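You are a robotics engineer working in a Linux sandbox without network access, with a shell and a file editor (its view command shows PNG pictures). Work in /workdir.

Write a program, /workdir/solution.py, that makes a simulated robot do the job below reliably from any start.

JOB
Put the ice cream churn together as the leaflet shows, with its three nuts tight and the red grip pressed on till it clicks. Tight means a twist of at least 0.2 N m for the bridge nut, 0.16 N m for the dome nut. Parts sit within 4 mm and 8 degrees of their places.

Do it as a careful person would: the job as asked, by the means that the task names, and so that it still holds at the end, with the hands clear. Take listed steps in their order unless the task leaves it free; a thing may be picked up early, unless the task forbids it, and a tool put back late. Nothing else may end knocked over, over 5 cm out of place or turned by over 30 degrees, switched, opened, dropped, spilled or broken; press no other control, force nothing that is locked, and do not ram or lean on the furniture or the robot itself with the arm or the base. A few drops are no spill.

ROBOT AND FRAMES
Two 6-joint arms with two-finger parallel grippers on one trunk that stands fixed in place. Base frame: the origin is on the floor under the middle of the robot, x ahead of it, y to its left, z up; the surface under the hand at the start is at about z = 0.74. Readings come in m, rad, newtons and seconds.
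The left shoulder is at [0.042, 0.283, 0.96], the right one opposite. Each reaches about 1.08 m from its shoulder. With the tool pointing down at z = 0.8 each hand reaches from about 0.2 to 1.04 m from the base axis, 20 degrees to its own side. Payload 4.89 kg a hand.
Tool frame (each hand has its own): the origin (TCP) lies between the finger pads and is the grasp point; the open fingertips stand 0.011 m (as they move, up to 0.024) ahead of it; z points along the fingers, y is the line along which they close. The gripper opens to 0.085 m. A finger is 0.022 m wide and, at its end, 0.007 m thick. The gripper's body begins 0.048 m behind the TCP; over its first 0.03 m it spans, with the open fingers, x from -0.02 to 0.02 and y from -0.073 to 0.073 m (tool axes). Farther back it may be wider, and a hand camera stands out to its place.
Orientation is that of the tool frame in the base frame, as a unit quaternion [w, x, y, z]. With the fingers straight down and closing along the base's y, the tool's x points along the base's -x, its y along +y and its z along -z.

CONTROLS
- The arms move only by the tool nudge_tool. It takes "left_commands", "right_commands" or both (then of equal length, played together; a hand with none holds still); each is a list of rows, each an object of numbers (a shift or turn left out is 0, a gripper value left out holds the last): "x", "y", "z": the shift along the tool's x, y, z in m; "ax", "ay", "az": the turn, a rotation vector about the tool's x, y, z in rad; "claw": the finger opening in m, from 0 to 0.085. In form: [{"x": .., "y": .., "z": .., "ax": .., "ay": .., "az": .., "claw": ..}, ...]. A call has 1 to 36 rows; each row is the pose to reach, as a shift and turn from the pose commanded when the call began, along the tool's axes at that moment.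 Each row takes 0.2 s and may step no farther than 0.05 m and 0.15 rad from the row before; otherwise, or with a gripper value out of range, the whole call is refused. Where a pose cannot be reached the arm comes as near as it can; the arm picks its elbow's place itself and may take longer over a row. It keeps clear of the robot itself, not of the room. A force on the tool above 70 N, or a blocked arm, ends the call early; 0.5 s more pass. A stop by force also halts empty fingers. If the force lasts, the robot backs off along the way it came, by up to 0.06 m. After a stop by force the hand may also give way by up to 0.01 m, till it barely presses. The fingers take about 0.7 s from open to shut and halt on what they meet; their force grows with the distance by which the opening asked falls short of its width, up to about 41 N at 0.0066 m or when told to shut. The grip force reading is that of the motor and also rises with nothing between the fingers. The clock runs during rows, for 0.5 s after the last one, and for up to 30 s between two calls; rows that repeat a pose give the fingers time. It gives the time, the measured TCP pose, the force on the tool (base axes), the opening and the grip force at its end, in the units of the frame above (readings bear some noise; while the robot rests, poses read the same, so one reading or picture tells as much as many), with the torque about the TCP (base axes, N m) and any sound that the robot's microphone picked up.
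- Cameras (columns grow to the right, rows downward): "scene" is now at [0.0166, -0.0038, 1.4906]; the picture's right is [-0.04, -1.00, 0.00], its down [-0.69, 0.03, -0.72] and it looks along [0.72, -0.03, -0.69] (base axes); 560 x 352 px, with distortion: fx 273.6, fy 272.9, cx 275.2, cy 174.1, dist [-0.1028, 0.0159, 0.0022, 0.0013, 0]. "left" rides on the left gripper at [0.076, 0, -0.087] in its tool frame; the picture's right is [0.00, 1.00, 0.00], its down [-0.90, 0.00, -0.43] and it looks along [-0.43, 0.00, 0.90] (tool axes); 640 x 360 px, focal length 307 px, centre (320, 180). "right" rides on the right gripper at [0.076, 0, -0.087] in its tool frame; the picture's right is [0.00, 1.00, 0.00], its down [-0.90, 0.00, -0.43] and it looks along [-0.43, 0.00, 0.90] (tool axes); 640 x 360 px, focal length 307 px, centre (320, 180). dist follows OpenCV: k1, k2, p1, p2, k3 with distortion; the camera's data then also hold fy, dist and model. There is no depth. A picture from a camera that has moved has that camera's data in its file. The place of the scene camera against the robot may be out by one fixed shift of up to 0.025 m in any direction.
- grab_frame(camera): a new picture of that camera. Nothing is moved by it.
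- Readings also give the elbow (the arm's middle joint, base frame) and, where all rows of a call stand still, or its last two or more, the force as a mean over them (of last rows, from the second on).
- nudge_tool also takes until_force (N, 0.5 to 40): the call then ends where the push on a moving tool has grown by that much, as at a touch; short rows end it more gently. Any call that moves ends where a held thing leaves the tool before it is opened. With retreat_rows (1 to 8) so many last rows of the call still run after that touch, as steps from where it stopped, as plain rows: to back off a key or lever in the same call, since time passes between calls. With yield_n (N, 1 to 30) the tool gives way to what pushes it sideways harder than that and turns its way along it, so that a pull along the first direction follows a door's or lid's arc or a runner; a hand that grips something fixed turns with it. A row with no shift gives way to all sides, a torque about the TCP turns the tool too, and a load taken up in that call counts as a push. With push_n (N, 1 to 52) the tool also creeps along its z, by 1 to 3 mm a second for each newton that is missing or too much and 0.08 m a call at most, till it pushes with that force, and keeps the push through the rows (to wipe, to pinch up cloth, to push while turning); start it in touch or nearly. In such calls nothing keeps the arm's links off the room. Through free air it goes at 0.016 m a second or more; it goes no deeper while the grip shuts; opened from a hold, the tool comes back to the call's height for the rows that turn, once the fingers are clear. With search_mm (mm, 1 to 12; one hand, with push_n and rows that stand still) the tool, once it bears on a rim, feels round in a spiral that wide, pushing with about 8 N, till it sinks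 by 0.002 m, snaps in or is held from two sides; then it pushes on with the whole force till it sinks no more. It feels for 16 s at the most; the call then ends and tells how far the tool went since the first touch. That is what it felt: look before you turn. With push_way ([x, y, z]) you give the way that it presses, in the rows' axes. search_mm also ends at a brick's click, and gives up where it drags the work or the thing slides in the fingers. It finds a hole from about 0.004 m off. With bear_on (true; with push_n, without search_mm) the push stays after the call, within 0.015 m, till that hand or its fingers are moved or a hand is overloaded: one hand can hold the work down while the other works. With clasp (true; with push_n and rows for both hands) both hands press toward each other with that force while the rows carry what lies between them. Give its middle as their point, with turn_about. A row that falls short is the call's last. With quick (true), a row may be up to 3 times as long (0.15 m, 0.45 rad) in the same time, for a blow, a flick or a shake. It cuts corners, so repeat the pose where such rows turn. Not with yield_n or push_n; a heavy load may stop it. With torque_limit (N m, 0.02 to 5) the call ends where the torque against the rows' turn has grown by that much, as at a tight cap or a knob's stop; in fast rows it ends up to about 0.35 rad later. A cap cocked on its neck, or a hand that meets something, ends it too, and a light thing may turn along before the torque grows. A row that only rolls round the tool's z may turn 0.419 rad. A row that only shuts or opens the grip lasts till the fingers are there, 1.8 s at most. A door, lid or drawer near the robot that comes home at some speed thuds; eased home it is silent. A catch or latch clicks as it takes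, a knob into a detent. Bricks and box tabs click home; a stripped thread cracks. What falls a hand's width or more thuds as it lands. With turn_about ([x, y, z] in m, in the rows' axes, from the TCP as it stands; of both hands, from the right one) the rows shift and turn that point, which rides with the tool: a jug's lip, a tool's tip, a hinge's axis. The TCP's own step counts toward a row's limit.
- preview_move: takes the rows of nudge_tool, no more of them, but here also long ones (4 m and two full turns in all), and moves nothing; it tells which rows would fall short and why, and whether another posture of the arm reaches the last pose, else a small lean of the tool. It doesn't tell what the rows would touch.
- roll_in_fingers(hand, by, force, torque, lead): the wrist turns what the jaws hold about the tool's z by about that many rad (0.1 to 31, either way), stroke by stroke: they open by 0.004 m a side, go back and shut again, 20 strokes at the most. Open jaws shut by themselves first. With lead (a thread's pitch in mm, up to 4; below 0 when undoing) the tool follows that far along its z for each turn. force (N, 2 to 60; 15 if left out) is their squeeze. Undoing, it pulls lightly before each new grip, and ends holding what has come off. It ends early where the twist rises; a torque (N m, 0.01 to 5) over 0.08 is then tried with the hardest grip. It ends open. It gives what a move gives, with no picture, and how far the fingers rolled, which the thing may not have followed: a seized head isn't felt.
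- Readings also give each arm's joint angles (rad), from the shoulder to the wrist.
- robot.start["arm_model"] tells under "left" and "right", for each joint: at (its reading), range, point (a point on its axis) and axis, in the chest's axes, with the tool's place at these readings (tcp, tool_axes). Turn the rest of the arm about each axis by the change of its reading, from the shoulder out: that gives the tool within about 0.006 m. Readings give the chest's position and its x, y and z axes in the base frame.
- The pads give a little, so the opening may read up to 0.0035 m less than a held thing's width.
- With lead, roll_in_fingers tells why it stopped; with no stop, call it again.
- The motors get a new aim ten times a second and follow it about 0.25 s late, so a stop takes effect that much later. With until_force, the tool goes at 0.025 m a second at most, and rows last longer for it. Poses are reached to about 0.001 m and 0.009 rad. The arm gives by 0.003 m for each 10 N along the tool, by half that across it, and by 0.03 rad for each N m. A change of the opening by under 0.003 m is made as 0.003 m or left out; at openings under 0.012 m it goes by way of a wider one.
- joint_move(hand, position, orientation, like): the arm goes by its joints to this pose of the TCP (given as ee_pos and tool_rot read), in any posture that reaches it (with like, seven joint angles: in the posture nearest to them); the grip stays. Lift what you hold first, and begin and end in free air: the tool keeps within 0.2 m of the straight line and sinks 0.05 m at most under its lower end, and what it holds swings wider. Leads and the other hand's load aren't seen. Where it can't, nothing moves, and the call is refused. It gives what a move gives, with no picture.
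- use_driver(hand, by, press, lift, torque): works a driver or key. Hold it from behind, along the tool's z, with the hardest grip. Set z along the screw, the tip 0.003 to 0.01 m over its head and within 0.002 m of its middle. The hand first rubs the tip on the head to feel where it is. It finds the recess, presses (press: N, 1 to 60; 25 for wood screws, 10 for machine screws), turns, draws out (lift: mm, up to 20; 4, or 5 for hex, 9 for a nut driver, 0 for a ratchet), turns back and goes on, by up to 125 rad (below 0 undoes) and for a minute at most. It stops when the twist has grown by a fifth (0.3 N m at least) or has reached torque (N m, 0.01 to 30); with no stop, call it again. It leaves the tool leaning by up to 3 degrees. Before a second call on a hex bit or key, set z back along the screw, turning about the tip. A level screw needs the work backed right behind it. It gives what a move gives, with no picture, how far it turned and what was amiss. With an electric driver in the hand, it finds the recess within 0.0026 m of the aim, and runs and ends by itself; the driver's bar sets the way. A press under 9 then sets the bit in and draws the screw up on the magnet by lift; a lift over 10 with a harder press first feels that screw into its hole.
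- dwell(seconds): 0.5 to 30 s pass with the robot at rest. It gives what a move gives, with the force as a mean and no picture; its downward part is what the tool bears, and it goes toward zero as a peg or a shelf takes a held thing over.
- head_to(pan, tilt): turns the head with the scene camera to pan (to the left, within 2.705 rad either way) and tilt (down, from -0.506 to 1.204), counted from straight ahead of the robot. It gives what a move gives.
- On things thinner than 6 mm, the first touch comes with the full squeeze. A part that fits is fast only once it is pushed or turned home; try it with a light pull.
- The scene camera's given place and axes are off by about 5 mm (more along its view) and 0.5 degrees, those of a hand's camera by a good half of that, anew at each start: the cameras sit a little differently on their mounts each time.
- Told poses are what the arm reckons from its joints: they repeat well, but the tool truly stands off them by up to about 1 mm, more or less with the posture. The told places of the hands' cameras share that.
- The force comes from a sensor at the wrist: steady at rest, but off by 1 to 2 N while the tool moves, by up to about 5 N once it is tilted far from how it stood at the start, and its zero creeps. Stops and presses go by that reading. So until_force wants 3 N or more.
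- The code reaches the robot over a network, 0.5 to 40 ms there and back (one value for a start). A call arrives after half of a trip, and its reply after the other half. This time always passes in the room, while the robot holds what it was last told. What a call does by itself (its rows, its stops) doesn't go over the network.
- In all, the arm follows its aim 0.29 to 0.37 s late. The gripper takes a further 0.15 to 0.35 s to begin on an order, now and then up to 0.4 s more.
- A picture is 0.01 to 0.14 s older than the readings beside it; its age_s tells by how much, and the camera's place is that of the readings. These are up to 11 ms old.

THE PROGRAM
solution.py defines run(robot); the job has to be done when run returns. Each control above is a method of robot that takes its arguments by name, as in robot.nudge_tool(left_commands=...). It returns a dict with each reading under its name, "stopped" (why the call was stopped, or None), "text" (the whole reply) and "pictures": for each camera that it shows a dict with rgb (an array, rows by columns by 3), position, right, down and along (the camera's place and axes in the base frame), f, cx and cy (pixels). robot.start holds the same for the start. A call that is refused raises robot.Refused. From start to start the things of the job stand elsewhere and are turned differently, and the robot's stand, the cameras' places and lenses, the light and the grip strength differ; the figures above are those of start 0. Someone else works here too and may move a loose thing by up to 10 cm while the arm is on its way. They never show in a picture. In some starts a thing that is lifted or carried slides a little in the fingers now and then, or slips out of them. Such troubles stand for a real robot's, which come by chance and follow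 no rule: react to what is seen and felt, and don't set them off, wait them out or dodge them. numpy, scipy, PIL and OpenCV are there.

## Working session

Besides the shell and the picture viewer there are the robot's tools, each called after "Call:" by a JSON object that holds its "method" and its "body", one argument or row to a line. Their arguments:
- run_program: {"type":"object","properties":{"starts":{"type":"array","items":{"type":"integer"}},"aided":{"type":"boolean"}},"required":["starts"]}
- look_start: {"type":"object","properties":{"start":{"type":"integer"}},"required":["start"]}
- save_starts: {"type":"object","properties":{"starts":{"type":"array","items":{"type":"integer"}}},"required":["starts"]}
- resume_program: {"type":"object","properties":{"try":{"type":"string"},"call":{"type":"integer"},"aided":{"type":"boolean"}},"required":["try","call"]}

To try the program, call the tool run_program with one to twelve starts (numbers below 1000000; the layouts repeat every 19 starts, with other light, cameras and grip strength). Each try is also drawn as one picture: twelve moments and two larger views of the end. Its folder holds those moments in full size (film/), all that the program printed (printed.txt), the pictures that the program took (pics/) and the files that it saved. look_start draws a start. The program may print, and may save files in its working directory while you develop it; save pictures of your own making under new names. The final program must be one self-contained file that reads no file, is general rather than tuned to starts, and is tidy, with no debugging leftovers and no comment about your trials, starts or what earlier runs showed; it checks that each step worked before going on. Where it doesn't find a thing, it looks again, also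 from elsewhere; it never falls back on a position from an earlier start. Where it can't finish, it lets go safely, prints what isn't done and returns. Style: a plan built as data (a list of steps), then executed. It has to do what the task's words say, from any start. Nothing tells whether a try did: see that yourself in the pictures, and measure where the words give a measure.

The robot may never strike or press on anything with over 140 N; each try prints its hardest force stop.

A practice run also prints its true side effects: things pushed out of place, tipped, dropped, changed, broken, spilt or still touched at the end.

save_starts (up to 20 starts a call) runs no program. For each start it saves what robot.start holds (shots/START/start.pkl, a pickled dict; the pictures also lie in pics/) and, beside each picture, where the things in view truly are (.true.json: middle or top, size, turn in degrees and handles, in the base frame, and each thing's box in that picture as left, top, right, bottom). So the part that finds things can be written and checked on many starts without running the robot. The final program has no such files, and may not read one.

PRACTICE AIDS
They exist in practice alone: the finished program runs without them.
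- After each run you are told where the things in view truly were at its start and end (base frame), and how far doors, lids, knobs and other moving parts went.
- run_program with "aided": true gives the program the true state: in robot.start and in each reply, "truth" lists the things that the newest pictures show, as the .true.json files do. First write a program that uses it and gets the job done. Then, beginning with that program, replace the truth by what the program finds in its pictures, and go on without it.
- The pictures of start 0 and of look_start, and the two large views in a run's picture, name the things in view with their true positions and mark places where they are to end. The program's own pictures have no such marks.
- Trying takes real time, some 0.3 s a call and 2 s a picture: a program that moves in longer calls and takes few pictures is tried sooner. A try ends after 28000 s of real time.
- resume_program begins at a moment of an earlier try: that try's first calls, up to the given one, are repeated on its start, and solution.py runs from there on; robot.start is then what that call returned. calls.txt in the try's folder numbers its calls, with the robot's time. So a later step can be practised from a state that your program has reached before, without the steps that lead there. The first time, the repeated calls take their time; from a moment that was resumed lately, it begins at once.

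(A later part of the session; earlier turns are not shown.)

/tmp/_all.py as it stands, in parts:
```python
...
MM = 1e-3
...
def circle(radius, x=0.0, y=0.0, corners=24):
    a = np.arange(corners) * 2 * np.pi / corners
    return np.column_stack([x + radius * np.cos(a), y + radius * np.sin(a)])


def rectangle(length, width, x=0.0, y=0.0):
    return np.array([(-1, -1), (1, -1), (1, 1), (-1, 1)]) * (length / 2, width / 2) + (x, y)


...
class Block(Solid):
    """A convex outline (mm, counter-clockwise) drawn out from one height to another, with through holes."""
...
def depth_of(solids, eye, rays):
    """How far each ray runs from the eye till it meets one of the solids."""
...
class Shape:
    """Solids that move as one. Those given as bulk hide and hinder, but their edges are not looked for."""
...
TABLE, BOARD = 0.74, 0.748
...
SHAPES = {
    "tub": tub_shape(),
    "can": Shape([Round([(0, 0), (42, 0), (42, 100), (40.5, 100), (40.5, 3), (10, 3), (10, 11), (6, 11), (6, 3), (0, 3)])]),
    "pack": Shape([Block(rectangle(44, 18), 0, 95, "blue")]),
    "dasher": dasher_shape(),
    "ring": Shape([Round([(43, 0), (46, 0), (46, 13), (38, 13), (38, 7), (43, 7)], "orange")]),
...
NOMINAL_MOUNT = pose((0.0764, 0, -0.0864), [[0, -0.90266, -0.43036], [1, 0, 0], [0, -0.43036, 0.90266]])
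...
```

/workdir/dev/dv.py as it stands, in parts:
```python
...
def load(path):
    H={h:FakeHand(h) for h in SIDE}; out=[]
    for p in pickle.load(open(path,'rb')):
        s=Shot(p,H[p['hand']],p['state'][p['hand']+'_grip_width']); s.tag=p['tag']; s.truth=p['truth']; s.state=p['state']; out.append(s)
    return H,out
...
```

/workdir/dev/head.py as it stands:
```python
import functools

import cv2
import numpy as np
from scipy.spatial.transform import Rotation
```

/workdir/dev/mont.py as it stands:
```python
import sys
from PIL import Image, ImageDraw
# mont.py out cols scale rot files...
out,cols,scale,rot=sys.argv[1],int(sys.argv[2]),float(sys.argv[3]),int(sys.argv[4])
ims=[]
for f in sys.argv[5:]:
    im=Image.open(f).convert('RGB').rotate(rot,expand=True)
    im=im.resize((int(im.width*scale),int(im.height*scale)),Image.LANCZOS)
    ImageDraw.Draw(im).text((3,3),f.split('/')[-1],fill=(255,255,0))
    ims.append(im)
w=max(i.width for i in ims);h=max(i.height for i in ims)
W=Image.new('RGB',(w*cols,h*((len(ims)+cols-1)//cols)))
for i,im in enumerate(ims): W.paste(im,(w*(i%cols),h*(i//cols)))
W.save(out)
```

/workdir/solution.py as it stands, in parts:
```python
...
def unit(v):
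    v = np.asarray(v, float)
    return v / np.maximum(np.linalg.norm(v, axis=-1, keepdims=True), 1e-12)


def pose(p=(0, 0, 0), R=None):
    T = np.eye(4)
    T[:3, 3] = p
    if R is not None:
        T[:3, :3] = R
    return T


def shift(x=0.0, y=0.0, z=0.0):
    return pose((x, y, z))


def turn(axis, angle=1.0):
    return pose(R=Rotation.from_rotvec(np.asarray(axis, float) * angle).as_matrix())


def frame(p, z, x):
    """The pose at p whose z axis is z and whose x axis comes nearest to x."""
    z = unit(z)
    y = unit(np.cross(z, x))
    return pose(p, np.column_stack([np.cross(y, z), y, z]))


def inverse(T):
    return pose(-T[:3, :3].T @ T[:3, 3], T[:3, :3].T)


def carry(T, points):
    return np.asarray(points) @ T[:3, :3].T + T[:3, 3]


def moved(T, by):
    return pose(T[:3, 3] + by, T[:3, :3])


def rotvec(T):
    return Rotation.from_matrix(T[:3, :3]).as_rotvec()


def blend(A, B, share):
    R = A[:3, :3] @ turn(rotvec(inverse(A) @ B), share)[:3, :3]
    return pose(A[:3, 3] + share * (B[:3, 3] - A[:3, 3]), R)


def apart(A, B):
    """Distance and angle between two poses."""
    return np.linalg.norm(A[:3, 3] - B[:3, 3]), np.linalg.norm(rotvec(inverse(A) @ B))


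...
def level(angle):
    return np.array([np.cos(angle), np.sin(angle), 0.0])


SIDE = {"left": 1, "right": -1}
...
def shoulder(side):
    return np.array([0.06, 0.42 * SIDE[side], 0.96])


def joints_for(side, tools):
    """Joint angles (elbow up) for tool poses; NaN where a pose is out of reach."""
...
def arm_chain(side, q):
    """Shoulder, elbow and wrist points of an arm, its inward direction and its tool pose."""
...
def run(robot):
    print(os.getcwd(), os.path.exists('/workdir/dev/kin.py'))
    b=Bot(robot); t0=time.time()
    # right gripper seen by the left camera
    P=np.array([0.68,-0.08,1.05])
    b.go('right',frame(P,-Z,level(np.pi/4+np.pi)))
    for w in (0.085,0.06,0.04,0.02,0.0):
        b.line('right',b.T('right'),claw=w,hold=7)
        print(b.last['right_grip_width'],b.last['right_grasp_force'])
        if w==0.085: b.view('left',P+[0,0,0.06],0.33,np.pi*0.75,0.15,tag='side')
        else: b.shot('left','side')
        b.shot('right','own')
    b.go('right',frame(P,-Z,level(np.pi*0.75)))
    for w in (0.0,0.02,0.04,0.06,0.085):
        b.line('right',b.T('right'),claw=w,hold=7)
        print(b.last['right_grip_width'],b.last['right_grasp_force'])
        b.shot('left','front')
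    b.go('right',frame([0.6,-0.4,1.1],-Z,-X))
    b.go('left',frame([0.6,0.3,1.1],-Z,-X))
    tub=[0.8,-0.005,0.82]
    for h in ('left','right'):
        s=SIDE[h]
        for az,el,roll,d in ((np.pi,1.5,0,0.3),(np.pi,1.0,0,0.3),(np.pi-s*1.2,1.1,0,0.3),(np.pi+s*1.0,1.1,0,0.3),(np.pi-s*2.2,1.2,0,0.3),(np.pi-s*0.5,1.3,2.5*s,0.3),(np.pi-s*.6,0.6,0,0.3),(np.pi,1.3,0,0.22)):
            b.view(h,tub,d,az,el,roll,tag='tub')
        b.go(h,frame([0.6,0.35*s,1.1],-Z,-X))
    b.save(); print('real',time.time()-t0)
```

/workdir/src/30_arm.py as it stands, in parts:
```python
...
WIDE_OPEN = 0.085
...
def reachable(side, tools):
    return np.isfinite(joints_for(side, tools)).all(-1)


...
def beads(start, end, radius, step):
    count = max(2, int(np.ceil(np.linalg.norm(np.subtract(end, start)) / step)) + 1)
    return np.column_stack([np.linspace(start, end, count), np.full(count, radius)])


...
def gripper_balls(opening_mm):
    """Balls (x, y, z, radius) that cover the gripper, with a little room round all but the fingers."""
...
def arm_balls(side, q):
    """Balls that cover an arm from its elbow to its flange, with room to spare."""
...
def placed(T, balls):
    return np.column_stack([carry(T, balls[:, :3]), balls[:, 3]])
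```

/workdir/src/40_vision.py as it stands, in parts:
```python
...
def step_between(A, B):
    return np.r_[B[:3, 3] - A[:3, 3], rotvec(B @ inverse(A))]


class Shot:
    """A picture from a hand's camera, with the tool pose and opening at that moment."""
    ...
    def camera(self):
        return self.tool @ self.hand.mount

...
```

View /workdir/v/a.png

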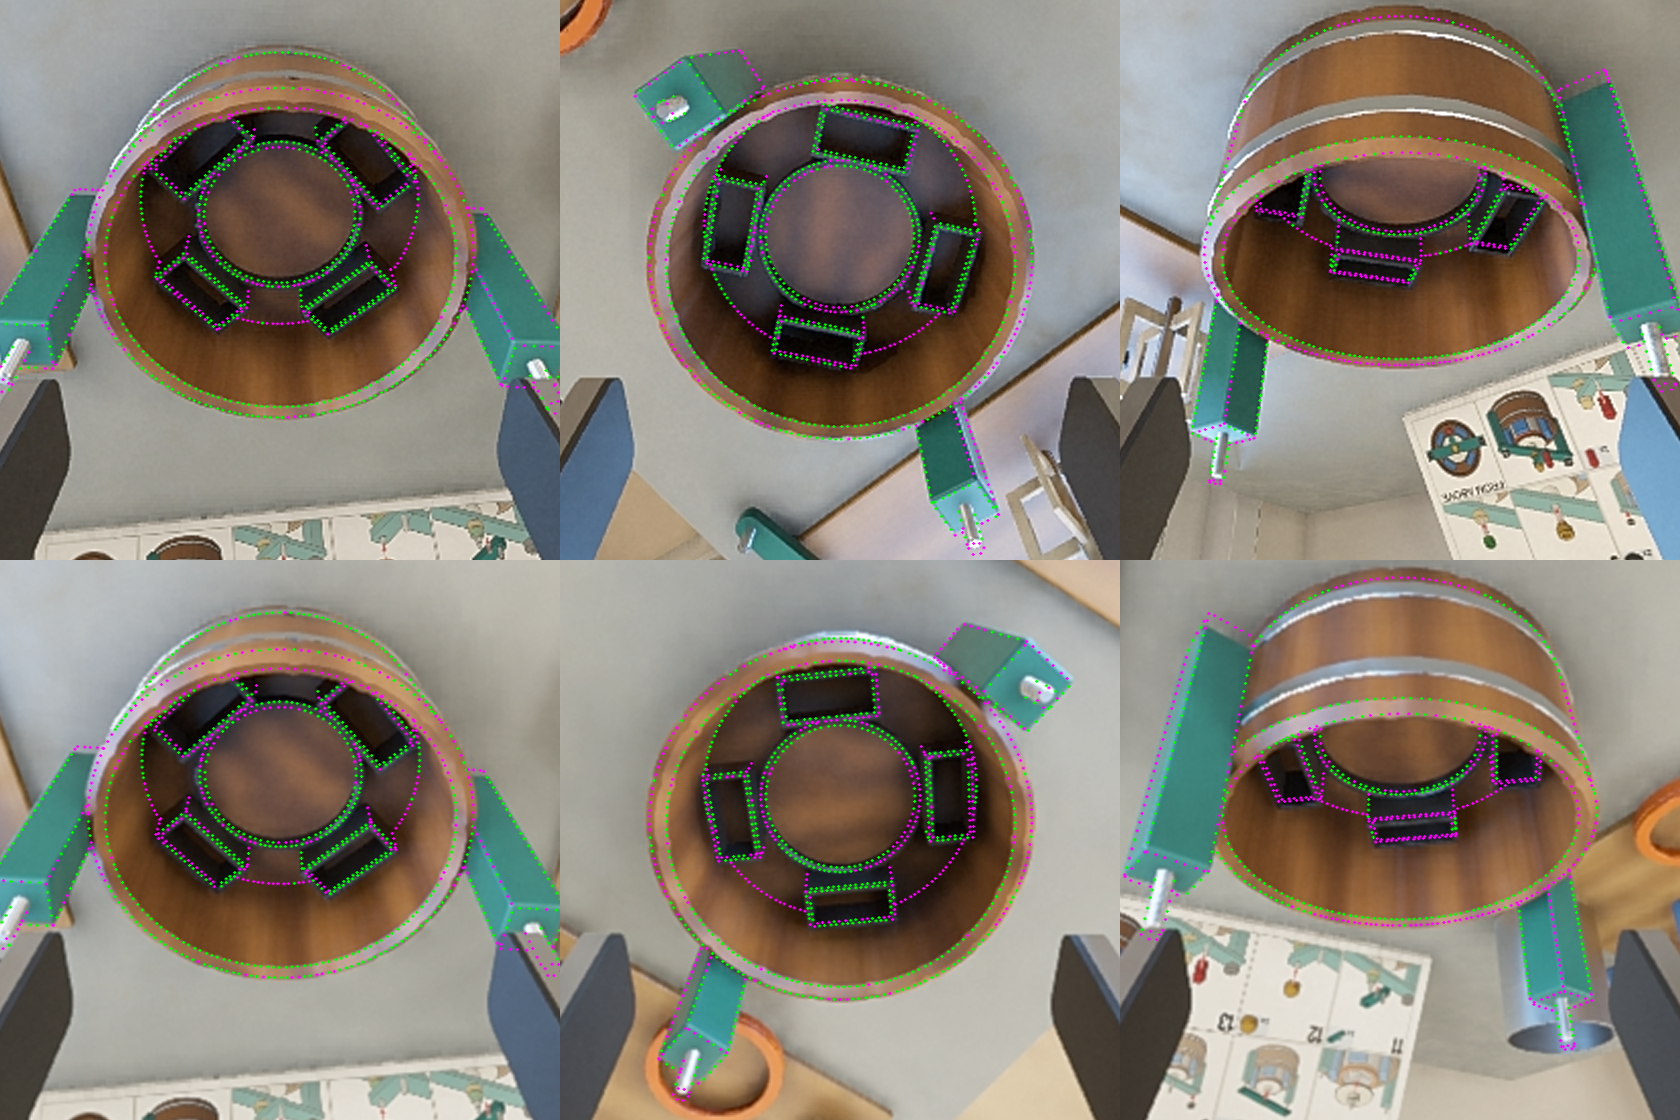

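```bash
cd /workdir; cat > src/50_world.py <<'EOF'
# ----------------------------------------------------------------------------- what stands where


class Trouble(Exception):
    """A step did not work out; the step may be tried again."""


class Thing:
    """Something on the table. A held thing rides with its hand."""

    def __init__(self, kind, T, shape=None):
        self.kind, self.T = kind, T
        self.shape = shape or SHAPES[kind]
        self.fitted = False

    @property
    def centre(self):
        return carry(self.T, self.shape.centre)


class World:
    def __init__(self):
        self.things = []

    def solids(self, skip=()):
        return [(t.shape, t.T) for t in self.things if t not in skip]

    def room(self, balls, skip=(), table=True, within=0.03):
        """The least room that each set of balls (..., n, 4) has from the table and the things."""
        flat = balls.reshape(-1, 4)
        points, radii = flat[:, :3], flat[:, 3]
        room = np.minimum(points[:, 2] - TABLE - radii, within) if table else np.full(len(flat), within)
        for thing in self.things:
            if thing not in skip:
                near = np.flatnonzero(((points - thing.centre) ** 2).sum(1) < (thing.shape.radius + radii + within) ** 2)
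                if len(near):
                    gaps = thing.shape.distance(carry(inverse(thing.T), points[near]), within + radii[near].max())
                    room[near] = np.minimum(room[near], gaps - radii[near])
        return room.reshape(balls.shape[:-1]).min(-1)


# ----------------------------------------------------------------------------- moving a hand

ROW_SHIFT, ROW_TURN, CALL_ROWS = 0.045, 0.135, 36
ARM_GAP = 0.02


def straight(A, B, step=ROW_SHIFT, spin=ROW_TURN):
    distance, angle = apart(A, B)
    count = max(1, int(np.ceil(max(distance / step, angle / spin))))
    return [blend(A, B, (i + 1) / count) for i in range(count)]


def read_pose(reply, side):
    w, x, y, z = reply[side + "_tool_rot"]
    return pose(reply[side + "_ee_pos"], Rotation.from_quat([x, y, z, w]).as_matrix())


class Hand:
    def __init__(self, robot, side, world):
        self.robot, self.side, self.world = robot, side, world
        self.reply = robot.start
        self.mount = NOMINAL_MOUNT
        self.other = None
        self.load, self.hold = None, None
        self.aim = self.tool
        self.random = np.random.default_rng(0)

    @property
    def tool(self):
        return read_pose(self.reply, self.side)

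    @property
    def opening(self):
        return float(np.clip(self.reply[self.side + "_grip_width"], 0, WIDE_OPEN))

    @property
    def force(self):
        return np.array(self.reply[self.side + "_force"])

    @property
    def joints(self):
        return np.delete(self.reply[self.side + "_joint angles"], 2)

    def take_reply(self, reply, aim=None):
        self.reply = reply
        self.aim = self.tool if aim is None else aim
        if self.load:
            self.load.T = self.tool @ self.hold

    def play(self, poses, claw=None, **options):
        """Send the tool through the poses. Returns why it stopped early, or None."""
        poses = list(poses)
        while poses:
            steps = [inverse(self.aim) @ T for T in poses[:CALL_ROWS]]
            count = next((i for i, D in enumerate(steps) if i and np.linalg.norm(rotvec(D)) > 2.8), len(steps))
            rows = [dict(zip(("x", "y", "z", "ax", "ay", "az"), np.r_[D[:3, 3], rotvec(D)].tolist())) for D in steps[:count]]
            if claw is not None:
                rows = [dict(row, claw=float(np.clip(claw, 0, WIDE_OPEN))) for row in rows]
            reply = self.robot.nudge_tool(**{self.side + "_commands": rows}, **options)
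            free = not reply["stopped"] and not options.keys() & {"push_n", "yield_n"}
            on_track = free and apart(read_pose(reply, self.side), poses[count - 1])[0] < 0.015
            self.take_reply(reply, poses[count - 1] if on_track else None)
            if reply["stopped"]:
                return reply["stopped"]
            poses = poses[count:]
        return None

    def line(self, T, step=ROW_SHIFT, claw=None, rest=1, **options):
        return self.play(straight(self.aim, T, step) + [T] * rest, claw, **options)

    def set_fingers(self, opening):
        return self.play([self.aim] * 2, claw=opening)

    def snap(self):
        return Shot(self.robot.grab_frame(camera=self.side)["pictures"][self.side], self, self.opening)

    def balls(self, tool, q, opening=None):
        gripper = gripper_balls(round((self.opening if opening is None else opening) / MM))
        return np.vstack([placed(tool, gripper), arm_balls(self.side, q)])

    def room(self, tools, opening=None, skip=(), hold=None, shape=None):
        """The least room that arm, gripper and load have at any of the tool poses; below zero if one is out of reach."""
        tools = np.reshape(tools, (-1, 4, 4))
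        joints = joints_for(self.side, tools)
        if not np.isfinite(joints).all() or (len(tools) > 1 and np.abs(np.diff(joints, axis=0)).max() > 0.8):
            return -1.0
        balls = np.array([self.balls(T, q, opening) for T, q in zip(tools, joints)])
        if self.load and hold is None:
            hold, shape, skip = self.hold, self.load.shape, (*skip, self.load)
        if hold is not None:
            skin = np.column_stack([carry(hold, shape.skin), np.full(len(shape.skin), MM)])
            balls = np.concatenate([balls, [placed(T, skin) for T in tools]], 1)
        return float(self.world.room(balls, skip).min())

    def gap_to_other(self, tools):
        theirs = self.other.balls(self.other.tool, self.other.joints)
        theirs = theirs[theirs[:, 3] > 5 * MM]
        gaps = []
        for T in tools:
            mine = self.balls(T, joints_for(self.side, T))
            mine = mine[mine[:, 3] > 5 * MM]
            gaps.append((np.linalg.norm(mine[:, None, :3] - theirs[:, :3], axis=-1) - mine[:, 3:] - theirs[:, 3]).min())
        return min(gaps)

    def leg(self, A, B, by_joints, step):
        """Poses from A to B; the wrist turns as its joints allow."""
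        qa, qb = joints_for(self.side, [A, B])
        if not np.isfinite(qa).all():
            qa = self.joints
        count = 1
        while True:
            shares = (np.arange(count) + 1) / count
            poses = [arm_chain(self.side, qa + s * (qb - qa))[2] for s in shares]
            if not by_joints:
                poses = [pose(A[:3, 3] + s * (B[:3, 3] - A[:3, 3]), T[:3, :3]) for s, T in zip(shares, poses)]
            worst = max(max(d / step, a / ROW_TURN) for d, a in map(apart, [A] + poses, poses))
            if worst <= 1:
                return poses
            count = max(count + 1, int(count * worst))

    def raised(self, T, height):
        """A pose over T, drawn toward the shoulder as far as needed to be within reach."""
        inward = unit((shoulder(self.side) - T[:3, 3]) * (1, 1, 0))
        for pull in np.arange(0, 0.3, 0.02):
            via = moved(T, max(0.0, height - T[2, 3]) * Z + pull * inward)
            if reachable(self.side, via):
                return via
        return T

    def detours(self, goal):
        yield []
        for height in (0.9, 0.97, 1.04, 1.12, 1.2):
            up, over = self.raised(self.aim, height), self.raised(goal, height)
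            yield from ([up], [over], [up, over])
        for _ in range(60):
            vias = [moved(T, self.random.normal((0, 0, 0.1), (0.07, 0.07, 0.06))) for T in (self.aim, goal)]
            if reachable(self.side, vias).all():
                yield vias

    def route(self, goal, opening=None, step=ROW_SHIFT):
        wanted = min(0.018, self.room(self.aim, opening), self.room(goal, opening))
        wanted = min(self.room(goal, opening), 0.018) if wanted == -1.0 else wanted
        known = {}

        def clear_leg(A, B):
            key = A.tobytes() + B.tobytes()
            if key not in known:
                legs = (self.leg(A, B, by_joints, step) for by_joints in (False, True))
                known[key] = next((leg for leg in legs if self.room(with_halves(leg), opening) > wanted - MM), None)
            return known[key]

        for vias in self.detours(goal):
            stops = [self.aim, *vias, goal]
            if all(clear_leg(A, B) for A, B in zip(stops, stops[1:])):
                legs = [clear_leg(A, B) for A, B in zip(stops, stops[1:])]
                return [T for leg in legs for T in leg + leg[-1:]]
        raise Trouble(f"the {self.side} hand finds no free way")

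    def travel(self, goal, claw=None):
        """Go to a pose by a free way, with the other arm out of it."""
        if not reachable(self.side, goal):
            raise Trouble(f"the {self.side} hand can't reach there")
        opening = self.opening if claw is None else max(claw, self.opening)
        poses = self.route(goal, opening, 0.03 if self.load else ROW_SHIFT)
        if self.gap_to_other(poses[::3] + [goal]) < 3 * ARM_GAP and not self.other.busy:
            self.other.park()
        stopped = self.play(poses, claw)
        if stopped:
            raise Trouble(f"the {self.side} hand was stopped on its way: {stopped}")

    busy = False

    @property
    def home(self):
        return frame(shoulder(self.side) + (0.36, 0.0, 0.17), -Z, -X)

    def park(self):
        if apart(self.tool, self.home)[0] > 0.02:
            self.play(self.route(self.home))

    def viewpoints(self, target, distance, slopes):
        """Reachable tool poses from which the camera faces the target, with their lines of sight."""
        tools, sights = [], []
        for slope in slopes:
            for bearing in np.arange(12) * np.pi / 6 + slope:
                sight = np.cos(slope) * level(bearing) + np.sin(slope) * Z
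                facing = frame(target + distance * sight, -sight, level(bearing + np.pi / 2))
                tools += [facing @ turn(Z, roll) @ inverse(self.mount) for roll in np.arange(12) * np.pi / 6]
                sights += [sight] * 12
        tools, sights = np.array(tools), np.array(sights)
        good = reachable(self.side, tools)
        return tools[good], sights[good]

    def view(self, target, distance, seen=(), slopes=(0.9, 1.1, 1.3), skip=(), spread=0.6, liking=None):
        """Take a picture of a place from a direction unlike those it was seen from."""
        for extra in (0.0, 0.04, 0.09, 0.16, 0.25):
            tools, sights = self.viewpoints(target, distance + extra, slopes)
            if not len(tools):
                continue
            cost = np.abs(joints_for(self.side, tools) - self.joints) @ (1.0, 1.0, 0.5, 0.4, 0.4, 0.25)
            for shot in seen:
                cost += 12 * np.maximum(0, spread - np.arccos(np.clip(sights @ unit(shot.camera[:3, 3] - target), -1, 1)))
            if liking:
                cost += liking(tools, sights)
            blocked = np.zeros(len(tools), bool)
            for shape, T in self.world.solids(skip):
                blocked |= depth_of(shape.solids, carry(inverse(T), target), sights @ T[:3, :3]) < distance
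            cost += 6 * blocked
            for i in np.argsort(cost)[:40]:
                if cost[i] < cost.min() + 2 and self.room(tools[i], WIDE_OPEN) > 0.02:
                    self.travel(tools[i], None if self.load else WIDE_OPEN)
                    return self.snap()
        raise Trouble(f"the {self.side} hand finds no place to look from")


def with_halves(poses):
    return poses[:1] + [T for A, B in zip(poses, poses[1:]) for T in (blend(A, B, 0.5), B)]


EOF
cat > dev/rec.py <<'EOF'
import pickle, time
class Rec:
    """dev wrapper: records pictures"""
    def __init__(s,robot):
        s.r=robot; s.start=robot.start; s.Refused=robot.Refused; s.shots=[]; s.last=robot.start; s.tag=''; s.truth={}; s.n=0; s.note=None
        s.see(robot.start)
    def see(s,r):
        s.now=r.get('truth') or []
        for t in s.now:
            if t['name'] not in('freezer pack','bridge nut'): s.truth[t['name']]=t
    def __getattr__(s,name):
        f=getattr(s.r,name)
        def call(**kw):
            r=f(**kw); s.n+=(name!='preview_move')
            if name=='grab_frame':
                p=dict(r['pictures'][kw['camera']]); s.see(r)
                p.update(hand=kw['camera'],tag=s.tag,truth=r.get('truth'),call=s.n,note=s.note,state={k:v for k,v in s.last.items() if k not in('pictures','truth','text')})
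                s.shots.append(p)
            elif name!='preview_move': s.last=r
            return r
        return call
    def save(s): pickle.dump(s.shots,open('shots.pkl','wb'))
NAMES={'churn tub':'tub','cream can':'can','freezer pack':'pack','churn dasher':'dasher','rim ring':'ring','churn lid':'lid','churn bridge':'bridge','brass bush':'bush','short spacer':'spacer','churn crank':'crank','bridge nut':'nut','dome nut':'dome','crank grip':'grip'}
EOF
cat > dev/collect.py <<'EOF'
def run(robot):
    robot=Rec(robot); t0=time.time()
    W=World(); H={h:Hand(robot,h,W) for h in SIDE}; H['left'].other=H['right']; H['right'].other=H['left']
    truth=[t for t in robot.start['truth'] if t['name'] in NAMES]
    for t in truth:
        k=NAMES[t['name']]; z0,z1=t['foot_top_z']; r=max(t['size'][:2])/2 if t['tilt']<20 else max(t['size'])/2
        sh=Shape([Block(rectangle(t['size'][0]/MM,t['size'][1]/MM) if t['tilt']<20 else circle(r/MM),0,(z1-z0)/MM)])
        W.things.append(Thing(k,pose((*t['centre'][:2],z0))@turn(Z,np.radians(t['yaw'])),sh)); W.things[-1].t=t
    br=[t for t in truth if t['name']=='churn bridge'][0]; tub=W.things[0]
    pan=robot.start['head pan, tilt'][0]; F=turn(Z,pan if abs(pan)<0.3 else -0.9)
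    W.things.append(Thing('wall',pose(tub.T[:3,3]*(1,1,0)+(0,0,.74))@F,Shape([Block(rectangle(200,500,400 if np.hypot(*tub.T[:2,3])<0.85 else 330),0,280)])))
    def best(p):
        return min(H.values(),key=lambda h:np.linalg.norm((p-shoulder(h.side))[:2]))
    try:
        F=turn(Z,pan)
        for lat in (0.36,0.0,-0.36):
            for fwd,slopes in ((0.7,(1.3,)),(0.9,(1.1,1.3))):
                p=carry(F,[fwd,lat,0.76]); h=best(p); robot.tag='survey'
                h.view(p,0.42,slopes=slopes,liking=lambda T,s:3*(s@F[:3,0])+0.5*abs(T[:,:3,1]@F[:3,0]))
        for h in H.values():
            seen=[]; robot.tag='tub'
            for k in range(4):
                try:
                    seen.append(h.view(tub.centre,0.27,seen,slopes=(0.7,1.0,1.3),skip=[tub],liking=lambda T,s:sum(2*np.maximum(0,T[:,:3,0]@x.tool[:3,0]-0.3) for x in seen)))
                    print(h.side,(step_between(h.aim,h.tool)*1e3).round(1),(step_between(h.aim,seen[-1].tool)*1e3).round(1))
                except Trouble as e: print(e); break
        grip=None
        for t in W.things[1:-1]+[None]:
            if t is None:
                g=robot.truth.get('crank grip')
                if not g: continue
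                t=Thing('grip',pose(g['centre'])@shift(z=-0.02))
            if t.kind not in KINDS: continue
            robot.tag=t.kind; robot.note=t.centre; h=best(t.centre); seen=[]
            for k in range(NV):
                try: seen.append(h.view(t.centre,0.16 if t.shape.radius<0.045 else 0.22,seen,slopes=((1.1,1.3),(0.6,0.75),(0.45,0.6))[k],skip=[t]))
                except Trouble as e: print(t.kind,e); break
        if STEPS:
            h=H['right']; h.travel(frame([0.72,-0.1,1.05],-Z,-X)); robot.tag='step'; A=h.aim; s0=h.snap()
            for d in ((0.5,0,0),(1,0,0),(1,0.5,0),(0,0,0),(0,0,2),(0,0,0),(0,-3,0),(0,0,-30),(0,0,0)):
                h.line(moved(A,np.array(d)*MM)); a=h.snap(); print(d,(step_between(s0.tool,a.tool)*1e3).round(2),(step_between(a.tool,h.tool)*1e3).round(2))
    finally:
        robot.save(); print('real',time.time()-t0,len(robot.shots))
EOF
cat > dev/build.sh <<'EOF'
#!/bin/bash
cd /workdir; cat dev/head.py src/*.py "$@" > solution.py
EOF
chmod +x dev/build.sh; dev/build.sh dev/rec.py dev/collect.py; echo "KINDS=set(SHAPES); NV=3; STEPS=True" >> solution.py; python3 -c "import solution"
```

```text
(no output)
```

Call:
{"method": "run_program", "body": {
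  "starts": [15],
  "aided": true
}}

```text
start 15: the program crashed; ended at 0 s after 0 calls; force stops 0; side effects: none; picture: runs/005_start15/film.png
truly, at the start (base frame, m): churn tub middle [0.83, -0.025, 0.82], turned -89.0 degrees; cream can middle [0.872, 0.158, 0.798], turned -93.0 degrees; freezer pack middle [0.952, 0.422, 0.787], turned -85.0 degrees; freezer pack middle [0.863, 0.284, 0.795], turned -91.0 degrees; freezer pack middle [1.037, 0.14, 0.749], turned -105.0 degrees; freezer pack middle [0.707, 0.469, 0.762], turned -97.0 degrees; churn dasher middle [0.935, -0.226, 0.836], turned -29.0 degrees; rim ring middle [0.76, 0.182, 0.754], turned -90.0 degrees; churn lid middle [0.745, 0.33, 0.76], turned -90.0 degrees; churn bridge middle [0.652, 0.27, 0.761], turned -90.0 degrees; brass bush middle [0.644, -0.339, 0.758], turned 21.0 degrees; short spacer middle [0.648, -0.443, 0.754], turned 60.0 degrees; churn crank middle [0.854, -0.491, 0.764], turned -124.0 degrees; bridge nut middle [0.652, -0.287, 0.757], turned 110.0 degrees; bridge nut middle [0.605, -0.239, 0.751], turned -81.0 degrees; dome nut middle [0.788, -0.184, 0.754], turned -2.0 degrees
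truly, at the end (base frame, m): churn tub middle [0.83, -0.025, 0.82], turned -89.0 degrees; cream can middle [0.872, 0.158, 0.798], turned -93.0 degrees; freezer pack middle [0.952, 0.422, 0.787], turned -85.0 degrees; freezer pack middle [0.863, 0.284, 0.795], turned -91.0 degrees; freezer pack middle [1.037, 0.14, 0.749], turned -105.0 degrees; freezer pack middle [0.707, 0.469, 0.762], turned -97.0 degrees; churn dasher middle [0.935, -0.226, 0.836], turned -29.0 degrees; rim ring middle [0.76, 0.182, 0.754], turned -90.0 degrees; churn lid middle [0.745, 0.33, 0.76], turned -90.0 degrees; churn bridge middle [0.652, 0.27, 0.761], turned -90.0 degrees; brass bush middle [0.644, -0.339, 0.758], turned 21.0 degrees; short spacer middle [0.648, -0.443, 0.754], turned 60.0 degrees; churn crank middle [0.854, -0.491, 0.764], turned -124.0 degrees; bridge nut middle [0.652, -0.287, 0.757], turned 110.0 degrees; bridge nut middle [0.605, -0.239, 0.751], turned -81.0 degrees; dome nut middle [0.788, -0.184, 0.754], turned -2.0 degrees
real 0.03887438774108887 0
Traceback (most recent call last):
  File "solution.py", line 932, in run
    h.view(p,0.42,slopes=slopes,liking=lambda T,s:3*(s@F[:3,0])+0.5*abs(T[:,:3,1]@F[:3,0]))
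    ~~~~~~^^^^^^^^^^^^^^^^^^^^^^^^^^^^^^^^^^^^^^^^^^^^^^^^^^^^^^^^^^^^^^^^^^^^^^^^^^^^^^^^^
  File "solution.py", line 882, in view
    self.travel(tools[i], None if self.load else WIDE_OPEN)
    ~~~~~~~~~~~^^^^^^^^^^^^^^^^^^^^^^^^^^^^^^^^^^^^^^^^^^^^
  File "solution.py", line 835, in travel
    poses = self.route(goal, opening, 0.03 if self.load else ROW_SHIFT)
  File "solution.py", line 825, in route
    if all(clear_leg(A, B) for A, B in zip(stops, stops[1:])):
       ~~~^^^^^^^^^^^^^^^^^^^^^^^^^^^^^^^^^^^^^^^^^^^^^^^^^^^
  File "solution.py", line 825, in <genexpr>
    if all(clear_leg(A, B) for A, B in zip(stops, stops[1:])):
           ~~~~~~~~~^^^^^^
  File "solution.py", line 820, in clear_leg
    known[key] = next((leg for leg in legs if self.room(with_halves(leg), opening) > wanted - MM), None)
                 ~~~~^^^^^^^^^^^^^^^^^^^^^^^^^^^^^^^^^^^^^^^^^^^^^^^^^^^^^^^^^^^^^^^^^^^^^^^^^^^^^^^^^^^
  File "solution.py", line 820, in <genexpr>
    known[key] = next((leg for leg in legs if self.room(with_halves(leg), opening) > wanted - MM), None)
                                              ~~~~~~~~~^^^^^^^^^^^^^^^^^^^^^^^^^^^
  File "solution.py", line 758, in room
    balls = np.array([self.balls(T, q, opening) for T, q in zip(tools, joints)])
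ValueError: setting an array element with a sequence. The requested array has an inhomogeneous shape after 1 dimensions. The detected shape was (5,) + inhomogeneous part.
```

```bash
cd /workdir; sed -i 's|count = max(2, int(np.ceil(np.linalg.norm(np.subtract(end, start)) / step)) + 1)|count = max(2, int(np.ceil(np.linalg.norm(np.subtract(end, start)) / step - 1e-6)) + 1)|' src/30_arm.py
cat > dev/mock.py <<'EOF'
# kinematic stand-in for dry runs
import pickle,json,numpy as np
def make(ns,start):
    g=type('g',(),ns)
    class Refused(Exception): pass
    class Mock:
        def __init__(s):
            s.Refused=Refused
            s.start=pickle.load(open(f'/workdir/shots/{start}/start.pkl','rb'))
            s.start['truth']=json.load(open(f'/workdir/shots/{start}/pics/000_scene.true.json'))['things']
            s.T={h:g.read_pose(s.start,h) for h in g.SIDE}; s.w={h:0.085 for h in g.SIDE}; s.rows=0; s.calls=0; s.pics=0
        def reply(s):
            r={'stopped':None,'text':'','t':0}
            for h in g.SIDE:
                q=g.Rotation.from_matrix(s.T[h][:3,:3]).as_quat(); j=g.joints_for(h,s.T[h])
                r.update({h+'_ee_pos':s.T[h][:3,3].tolist(),h+'_tool_rot':[q[3],*q[:3]],h+'_grip_width':s.w[h],h+'_force':[0,0,0],h+'_wrist_torque':[0,0,0],h+'_grasp_force':0,h+'_joint angles':np.insert(j,2,0).tolist()})
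            return r
        def nudge_tool(s,left_commands=None,right_commands=None,**kw):
            s.calls+=1
            for h,rows in (('left',left_commands),('right',right_commands)):
                if not rows: continue
                assert 1<=len(rows)<=36
                T0=s.T[h]; prev=T0
                for r in rows:
                    T=T0@g.pose([r.get(k,0) for k in 'xyz'],g.turn([r.get(k,0) for k in('ax','ay','az')])[:3,:3])
                    d,a=g.apart(prev,T); assert d<=0.05 and a<=0.15,(d,a)
                    if not g.reachable(h,T): print('MOCK: unreachable row',h,T[:3,3])
                    prev=T; s.w[h]=r.get('claw',s.w[h]); s.rows+=1
                s.T[h]=prev
            return s.reply()
        def grab_frame(s,camera):
            s.pics+=1
            C=s.T[camera]@g.NOMINAL_MOUNT
            return {'truth':s.start['truth'],'pictures':{camera:dict(rgb=np.zeros((360,640,3),np.uint8),position=C[:3,3],right=C[:3,0],down=C[:3,1],along=C[:3,2],f=307.4,cx=320,cy=180)}}
    return Mock()
if __name__=='__main__':
    import runpy,sys,os
    ns=runpy.run_path('/workdir/solution.py'); os.chdir('/tmp')
    for st in sys.argv[1:]:
        m=make(ns,int(st)); ns['run'](m); print('start',st,'calls',m.calls,'rows',m.rows,'pics',m.pics)
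EOF
dev/build.sh dev/rec.py dev/collect.py; echo "KINDS=set(SHAPES); NV=3; STEPS=True" >> solution.py; python3 dev/mock.py 15 2 4 | grep -v '^\(left\|right\|(\)'
```

```text
real 2.903132677078247 69
start 15 calls 73 rows 789 pics 69
real 4.996071815490723 69
start 2 calls 78 rows 993 pics 69
real 4.115158319473267 69
start 4 calls 79 rows 954 pics 69
```

Call:
{"method": "run_program", "body": {
  "starts": [15,12],
  "aided": true
}}

```text
start 15: the program ran to its end; ended at 206 s after 136 calls; force stops 0; side effects: none; picture: runs/006_start15/film.png
truly, at the start (base frame, m): churn tub middle [0.83, -0.025, 0.82], turned -89.0 degrees; cream can middle [0.872, 0.158, 0.798], turned -93.0 degrees; freezer pack middle [0.952, 0.422, 0.787], turned -85.0 degrees; freezer pack middle [0.863, 0.284, 0.795], turned -91.0 degrees; freezer pack middle [1.037, 0.14, 0.749], turned -105.0 degrees; freezer pack middle [0.707, 0.469, 0.762], turned -97.0 degrees; churn dasher middle [0.935, -0.226, 0.836], turned -29.0 degrees; rim ring middle [0.76, 0.182, 0.754], turned -90.0 degrees; churn lid middle [0.745, 0.33, 0.76], turned -90.0 degrees; churn bridge middle [0.652, 0.27, 0.761], turned -90.0 degrees; brass bush middle [0.644, -0.339, 0.758], turned 21.0 degrees; short spacer middle [0.648, -0.443, 0.754], turned 60.0 degrees; churn crank middle [0.854, -0.491, 0.764], turned -124.0 degrees; bridge nut middle [0.652, -0.287, 0.757], turned 110.0 degrees; bridge nut middle [0.605, -0.239, 0.751], turned -81.0 degrees; dome nut middle [0.788, -0.184, 0.754], turned -2.0 degrees
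truly, at the end (base frame, m): churn tub middle [0.83, -0.025, 0.82], turned -89.0 degrees; cream can middle [0.872, 0.158, 0.798], turned -93.0 degrees; freezer pack middle [0.952, 0.422, 0.787], turned -85.0 degrees; freezer pack middle [0.863, 0.284, 0.795], turned -91.0 degrees; freezer pack middle [1.037, 0.14, 0.749], turned -105.0 degrees; freezer pack middle [0.707, 0.469, 0.762], turned -97.0 degrees; churn dasher middle [0.935, -0.226, 0.836], turned -29.0 degrees; rim ring middle [0.76, 0.182, 0.754], turned -90.0 degrees; churn lid middle [0.745, 0.33, 0.76], turned -90.0 degrees; churn bridge middle [0.652, 0.27, 0.761], turned -90.0 degrees; brass bush middle [0.644, -0.339, 0.758], turned 21.0 degrees; short spacer middle [0.648, -0.443, 0.754], turned 60.0 degrees; churn crank middle [0.854, -0.491, 0.764], turned -124.0 degrees; bridge nut middle [0.652, -0.287, 0.757], turned 110.0 degrees; bridge nut middle [0.605, -0.239, 0.751], turned -81.0 degrees; dome nut middle [0.788, -0.184, 0.754], turned -2.0 degrees
left [-0.   0.1 -0.5  1.  -2.4 -0.3] [ 0.4  0.1 -1.1  1.  -3.7  0.2]
left [ 0.7 -0.1 -0.3  1.6  0.9  1.2] [ 1.2 -0.2 -0.9  1.2  0.8  1. ]
left [ 0.2 -0.3  0.1 -2.   0.  -0. ] [ 0.9 -0.2 -0.8 -2.7 -0.9  0.5]
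left [-0.1  0.  -0.2  4.3  0.  -3.1] [ 0.7 -0.1 -0.8  3.9  0.2 -4.8]
right [-0.4 -0.2 -0.5 -3.7 -0.6  0.7] [ 0.2 -0.4 -0.5 -3.1 -0.1 -0.7]
right [-0.2 -0.2 -0.5  2.9 -0.  -0.4] [ 0.6 -0.3 -0.6  2.5 -0.2 -0.6]
right [-0.2  0.3 -0.2  0.1  3.4 -2.1] [ 0.3 -0.1 -0.3  0.5  3.2 -1.8]
right [-0.2 -0.3 -0.1  0.6 -2.9 -1.8] [ 0.3 -0.4 -0.1  0.7 -3.4 -2.2]
spacer the right hand was stopped on its way: stopped in row 5 (right hand): the arm was blocked (forearm on something outside); the commanded pose is now the measured one
crank the right hand was stopped on its way: stopped in row 2 (right hand): the arm was blocked; the commanded pose is now the measured one
(0.5, 0, 0) [-0.02  0.   -0.12  0.22  0.22  1.06] [-0.68  0.43 -0.04 -0.83  0.4   1.78]
(1, 0, 0) [ 0.77 -0.01 -0.22  0.24  0.31  0.96] [-0.37  0.34  0.07 -0.85  0.31  1.87]
(1, 0.5, 0) [ 0.78  0.   -0.22  0.29  0.27  1.01] [-0.37  0.33  0.07 -0.9   0.35  1.82]
(0, 0, 0) [-0.02  0.18 -0.12  0.27  0.27  0.8 ] [-0.77  0.25 -0.13 -0.88  0.35  2.04]
(0, 0, 2) [-0.32  0.08  1.78  0.31  0.27  0.71] [-0.37  0.35  0.27 -0.92  0.35  2.13]
(0, 0, 0) [-0.13  0.16 -0.13  0.1   0.4   0.71] [-0.56  0.17  0.08 -0.71  0.22  2.13]
(0, -3, 0) [ 0.   -2.83 -0.1   0.14 -0.05  0.73] [-0.7   0.06  0.14 -0.76  0.67  2.11]
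(0, 0, -30) [ -0.49   0.28 -30.19   0.22  -0.09   0.85] [-0.41  0.05  0.04 -0.83  0.71  1.99]
(0, 0, 0) [-0.2   0.32 -0.5   0.5   0.04  0.96] [-0.59  0.12  0.25 -1.12  0.58  1.88]
real 158.52401995658875 65

start 12: the program ran to its end; ended at 205 s after 138 calls; force stops 0; side effects: none; picture: runs/006_start12/film.png
truly, at the start (base frame, m): churn tub middle [0.783, 0.006, 0.82], turned -89.0 degrees; cream can middle [0.909, 0.237, 0.798], turned 169.0 degrees; freezer pack middle [0.864, 0.354, 0.795], turned -87.0 degrees; freezer pack middle [1.001, 0.407, 0.749], turned -68.0 degrees; freezer pack middle [0.776, 0.534, 0.762], turned -136.0 degrees; freezer pack middle [0.837, 0.275, 0.795], turned -92.0 degrees; churn dasher middle [0.926, -0.218, 0.836], turned 172.0 degrees; rim ring middle [0.737, 0.204, 0.754], turned -31.0 degrees; churn lid middle [0.734, 0.375, 0.76], turned -92.0 degrees; churn bridge middle [0.639, 0.318, 0.761], turned -92.0 degrees; brass bush middle [0.958, -0.332, 0.752], turned -87.0 degrees; short spacer middle [0.721, -0.432, 0.754], turned -66.0 degrees; churn crank middle [0.812, -0.176, 0.764], turned -116.0 degrees; bridge nut middle [0.74, -0.347, 0.757], turned 150.0 degrees; bridge nut middle [0.607, -0.356, 0.751], turned -53.0 degrees; dome nut middle [0.821, -0.386, 0.758], turned -14.0 degrees
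truly, at the end (base frame, m): churn tub middle [0.783, 0.006, 0.82], turned -89.0 degrees; cream can middle [0.909, 0.237, 0.798], turned 169.0 degrees; freezer pack middle [0.864, 0.354, 0.795], turned -87.0 degrees; freezer pack middle [1.001, 0.407, 0.749], turned -68.0 degrees; freezer pack middle [0.776, 0.534, 0.762], turned -136.0 degrees; freezer pack middle [0.837, 0.275, 0.795], turned -92.0 degrees; churn dasher middle [0.926, -0.218, 0.836], turned 172.0 degrees; rim ring middle [0.737, 0.204, 0.754], turned -31.0 degrees; churn lid middle [0.734, 0.375, 0.76], turned -92.0 degrees; churn bridge middle [0.639, 0.318, 0.761], turned -92.0 degrees; brass bush middle [0.958, -0.332, 0.752], turned -87.0 degrees; short spacer middle [0.721, -0.432, 0.754], turned -66.0 degrees; churn crank middle [0.812, -0.176, 0.764], turned -116.0 degrees; bridge nut middle [0.74, -0.347, 0.757], turned 150.0 degrees; bridge nut middle [0.607, -0.356, 0.751], turned -53.0 degrees; dome nut middle [0.821, -0.386, 0.758], turned -14.0 degrees
left [-0.3 -0.  -0.2  1.4  1.9 -0.4] [-0.1  0.5 -0.6  2.6  2.7 -0.2]
left [ 0.8 -0.4  0.2 -3.4  3.3  0.9] [ 1.1  0.2 -0.3 -3.1  3.7  0.6]
left [ 0.3 -0.1  0.2  0.6 -0.4 -0.6] [ 0.6  0.2 -0.3  1.  -1.4 -1.8]
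left [-0.2 -0.9  0.2  0.4 -0.1  0.8] [ 0.  -0.3  0.1 -0.1  0.3  0.2]
right [ 0.1  0.7 -0.3 -1.   3.8  3.2] [ 0.4  0.7 -0.3  0.5  2.9  1.7]
right [-0.3  0.3  0.1 -0.1 -2.9 -3. ] [-0.2  0.3  0.2  0.8 -2.4 -2.4]
right [ 0.2  0.1  0.5  3.  -1.2 -0. ] [ 0.2  0.3  0.3  4.2 -1.9  0.2]
right [-0.4  0.4 -0.3 -2.1 -3.8  1. ] [ 0.1  0.7 -0.1 -1.2 -3.2 -0.6]
nut the right hand was stopped on its way: stopped in row 6 (right hand): the arm was blocked (forearm on something outside); the commanded pose is now the measured one
nut the right hand was stopped on its way: stopped in row 4 (right hand): the arm was blocked (forearm on something outside); the commanded pose is now the measured one
dome the right hand was stopped on its way: stopped in row 6 (right hand): the arm was blocked; the commanded pose is now the measured one
(0.5, 0, 0) [ 0.92 -0.24  0.02  0.47 -0.22  0.21] [-0.27 -0.37 -0.15 -0.8  -0.06 -0.82]
(1, 0, 0) [ 0.93 -0.14  0.02  0.47 -0.32  0.21] [-0.27 -0.47 -0.16 -0.8   0.03 -0.82]
(1, 0.5, 0) [ 0.93 -0.14  0.02  0.47 -0.32  0.21] [-0.27 -0.47 -0.16 -0.8   0.03 -0.82]
(0, 0, 0) [-0.09 -0.31 -0.09  0.78 -0.09  0.28] [-0.46 -0.1  -0.04 -1.11 -0.19 -0.89]
(0, 0, 2) [-0.2  -0.1   1.8   0.69 -0.    0.47] [-0.15 -0.41 -0.13 -1.01 -0.28 -1.08]
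(0, 0, 0) [-0.1  -0.19 -0.    0.78  0.04  0.49] [-0.24 -0.22 -0.13 -1.11 -0.32 -1.1 ]
(0, -3, 0) [-0.05 -3.16  0.04  0.93 -0.54  0.72] [-0.39 -0.15 -0.07 -1.25  0.26 -1.34]
(0, 0, -30) [ -0.06  -0.12 -29.87   0.74  -0.41   0.26] [-0.08 -0.4  -0.06 -1.06  0.12 -0.87]
(0, 0, 0) [-0.11 -0.06 -0.61  1.07  0.13  0.6 ] [-0.24 -0.55 -0.12 -1.39 -0.41 -1.22]
real 159.60685300827026 66
```

```bash
ls /workdir/runs
```

```text
002_start10
003_start10
004_start10
005_start15
006_start12
006_start15
```

```bash
cd /workdir; cat > /tmp/a.py <<'EOF'
import sys; sys.path.insert(0,'/workdir/dev')
from dv import *
for r in ('006_start15','006_start12'):
    H,S=load(f'runs/{r}/shots.pkl')
    for i,s in enumerate(S):
        if s.hand.side=='right' and s.tag in('bush','spacer','crank','nut','dome'):
            q=np.delete(s.state['right_joint angles'],2); c=arm_chain('right',q)[0]
            print(i,s.tag,q,c[1],c[2],s.tool[:3,3])
    print([ (i,s.tag) for i,s in enumerate(S) if i==0 or S[i-1].tag!=s.tag])
EOF
python3 /tmp/a.py; python3 dev/mont.py v/a.png 2 1.4 0 shots/15/pics/000_scene.png $(ls runs/006_start15/film/* | sed -n '8p;9p;10p')
```

```text
41 bush [-0.112  0.602  1.621  1.986  1.522 -0.4  ] [ 0.299 -0.447  1.31 ] [ 0.609 -0.482  1.072] [ 0.665 -0.341  0.813]
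42 bush [-0.223  0.646  1.567  1.819  1.295 -1.641] [ 0.31  -0.477  1.299] [ 0.616 -0.546  1.065] [ 0.664 -0.352  0.812]
43 bush [-0.162  0.724  1.407  1.623  1.429 -2.894] [ 0.338 -0.465  1.278] [ 0.666 -0.519  1.07 ] [ 0.664 -0.349  0.812]
44 spacer [-0.201  0.737  1.4    1.7    1.679 -1.368] [ 0.34  -0.477  1.275] [ 0.664 -0.543  1.064] [ 0.676 -0.435  0.804]
45 spacer [-0.215  0.841  1.22   1.452  1.656 -2.466] [ 0.369 -0.488  1.243] [ 0.707 -0.561  1.059] [ 0.678 -0.439  0.803]
46 nut [-0.038  0.902  1.117  1.386  1.482 -0.75 ] [ 0.393 -0.433  1.224] [ 0.746 -0.446  1.054] [ 0.691 -0.288  0.8  ]
47 nut [-0.009  0.873  1.148  1.403  1.536 -2.304] [ 0.386 -0.423  1.233] [ 0.739 -0.426  1.062] [ 0.681 -0.283  0.807]
48 nut [-0.194  0.826  1.304  1.468  1.169 -1.96 ] [ 0.367 -0.48   1.248] [ 0.693 -0.544  1.04 ] [ 0.681 -0.309  0.803]
49 nut [-0.143  0.74   1.506  1.639  1.161  0.518] [ 0.344 -0.461  1.274] [ 0.647 -0.504  1.029] [ 0.636 -0.271  0.79 ]
50 nut [-0.063  0.716  1.482  1.646  1.274 -1.904] [ 0.338 -0.438  1.281] [ 0.655 -0.458  1.051] [ 0.632 -0.251  0.801]
51 nut [-0.257  0.499  2.068  2.414  0.904 -1.81 ] [ 0.257 -0.472  1.333] [ 0.463 -0.526  1.004] [ 0.603 -0.27   0.801]
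52 dome [-0.112  0.799  1.527  2.375  0.937  0.791] [ 0.363 -0.454  1.256] [ 0.646 -0.486  0.988] [ 0.786 -0.223  0.798]
53 dome [-0.093  0.813  1.443  2.236  0.956 -0.81 ] [ 0.367 -0.449  1.252] [ 0.67  -0.477  1.004] [ 0.791 -0.214  0.804]
54 dome [-0.086  0.864  1.283  1.939  0.984 -2.738] [ 0.382 -0.448  1.236] [ 0.709 -0.476  1.022] [ 0.789 -0.214  0.804]
[(0, 'survey'), (6, 'tub'), (14, 'can'), (17, 'pack'), (29, 'dasher'), (32, 'ring'), (35, 'lid'), (38, 'bridge'), (41, 'bush'), (44, 'spacer'), (46, 'nut'), (52, 'dome'), (55, 'step')]
41 bush [-0.145  0.967  1.178  2.487  1.279 -2.676] [ 0.406 -0.471  1.201] [ 0.732 -0.518  0.988] [ 0.931 -0.341  0.804]
42 bush [-0.098  0.958  1.229  2.641  1.408 -1.243] [ 0.406 -0.454  1.204] [ 0.724 -0.485  0.978] [ 0.935 -0.331  0.807]
43 bush [-0.143  0.974  1.426  3.114  1.307  0.426] [ 0.408 -0.47   1.199] [ 0.67  -0.508  0.91 ] [ 0.925 -0.345  0.799]
44 spacer [-0.134  0.709  1.477  2.073  1.77   0.394] [ 0.334 -0.457  1.283] [ 0.651 -0.5    1.056] [ 0.736 -0.425  0.81 ]
45 spacer [-0.066  0.702  1.532  2.149  1.939  1.815] [ 0.334 -0.438  1.285] [ 0.642 -0.458  1.043] [ 0.725 -0.418  0.81 ]
46 spacer [0.031 0.695 1.854 2.862 2.182 1.054] [ 0.332 -0.412  1.286] [ 0.551 -0.405  0.961] [ 0.708 -0.404  0.804]
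47 crank [-0.051  0.763  1.695  2.876  1.084  1.463] [ 0.353 -0.435  1.267] [ 0.601 -0.448  0.963] [ 0.791 -0.209  0.809]
48 crank [-0.051  0.77   1.623  2.742  1.051 -0.141] [ 0.355 -0.435  1.265] [ 0.622 -0.449  0.978] [ 0.801 -0.203  0.815]
49 crank [-0.112  0.799  1.62   2.672  0.85  -1.915] [ 0.363 -0.454  1.256] [ 0.62  -0.483  0.962] [ 0.794 -0.207  0.811]
50 nut [-0.133  0.583  1.803  2.587  1.456 -2.218] [ 0.292 -0.451  1.315] [ 0.558 -0.487  1.029] [ 0.725 -0.345  0.814]
51 nut [-0.218  0.586  1.841  2.649  1.265 -0.932] [ 0.289 -0.471  1.314] [ 0.54  -0.526  1.018] [ 0.729 -0.357  0.814]
52 nut [-0.286  0.567  1.744  1.96   1.285 -0.478] [ 0.279 -0.484  1.318] [ 0.557 -0.566  1.054] [ 0.628 -0.375  0.802]
[(0, 'survey'), (6, 'tub'), (14, 'can'), (17, 'pack'), (29, 'dasher'), (32, 'ring'), (35, 'lid'), (38, 'bridge'), (41, 'bush'), (44, 'spacer'), (47, 'crank'), (50, 'nut'), (53, 'grip'), (56, 'step')]
```

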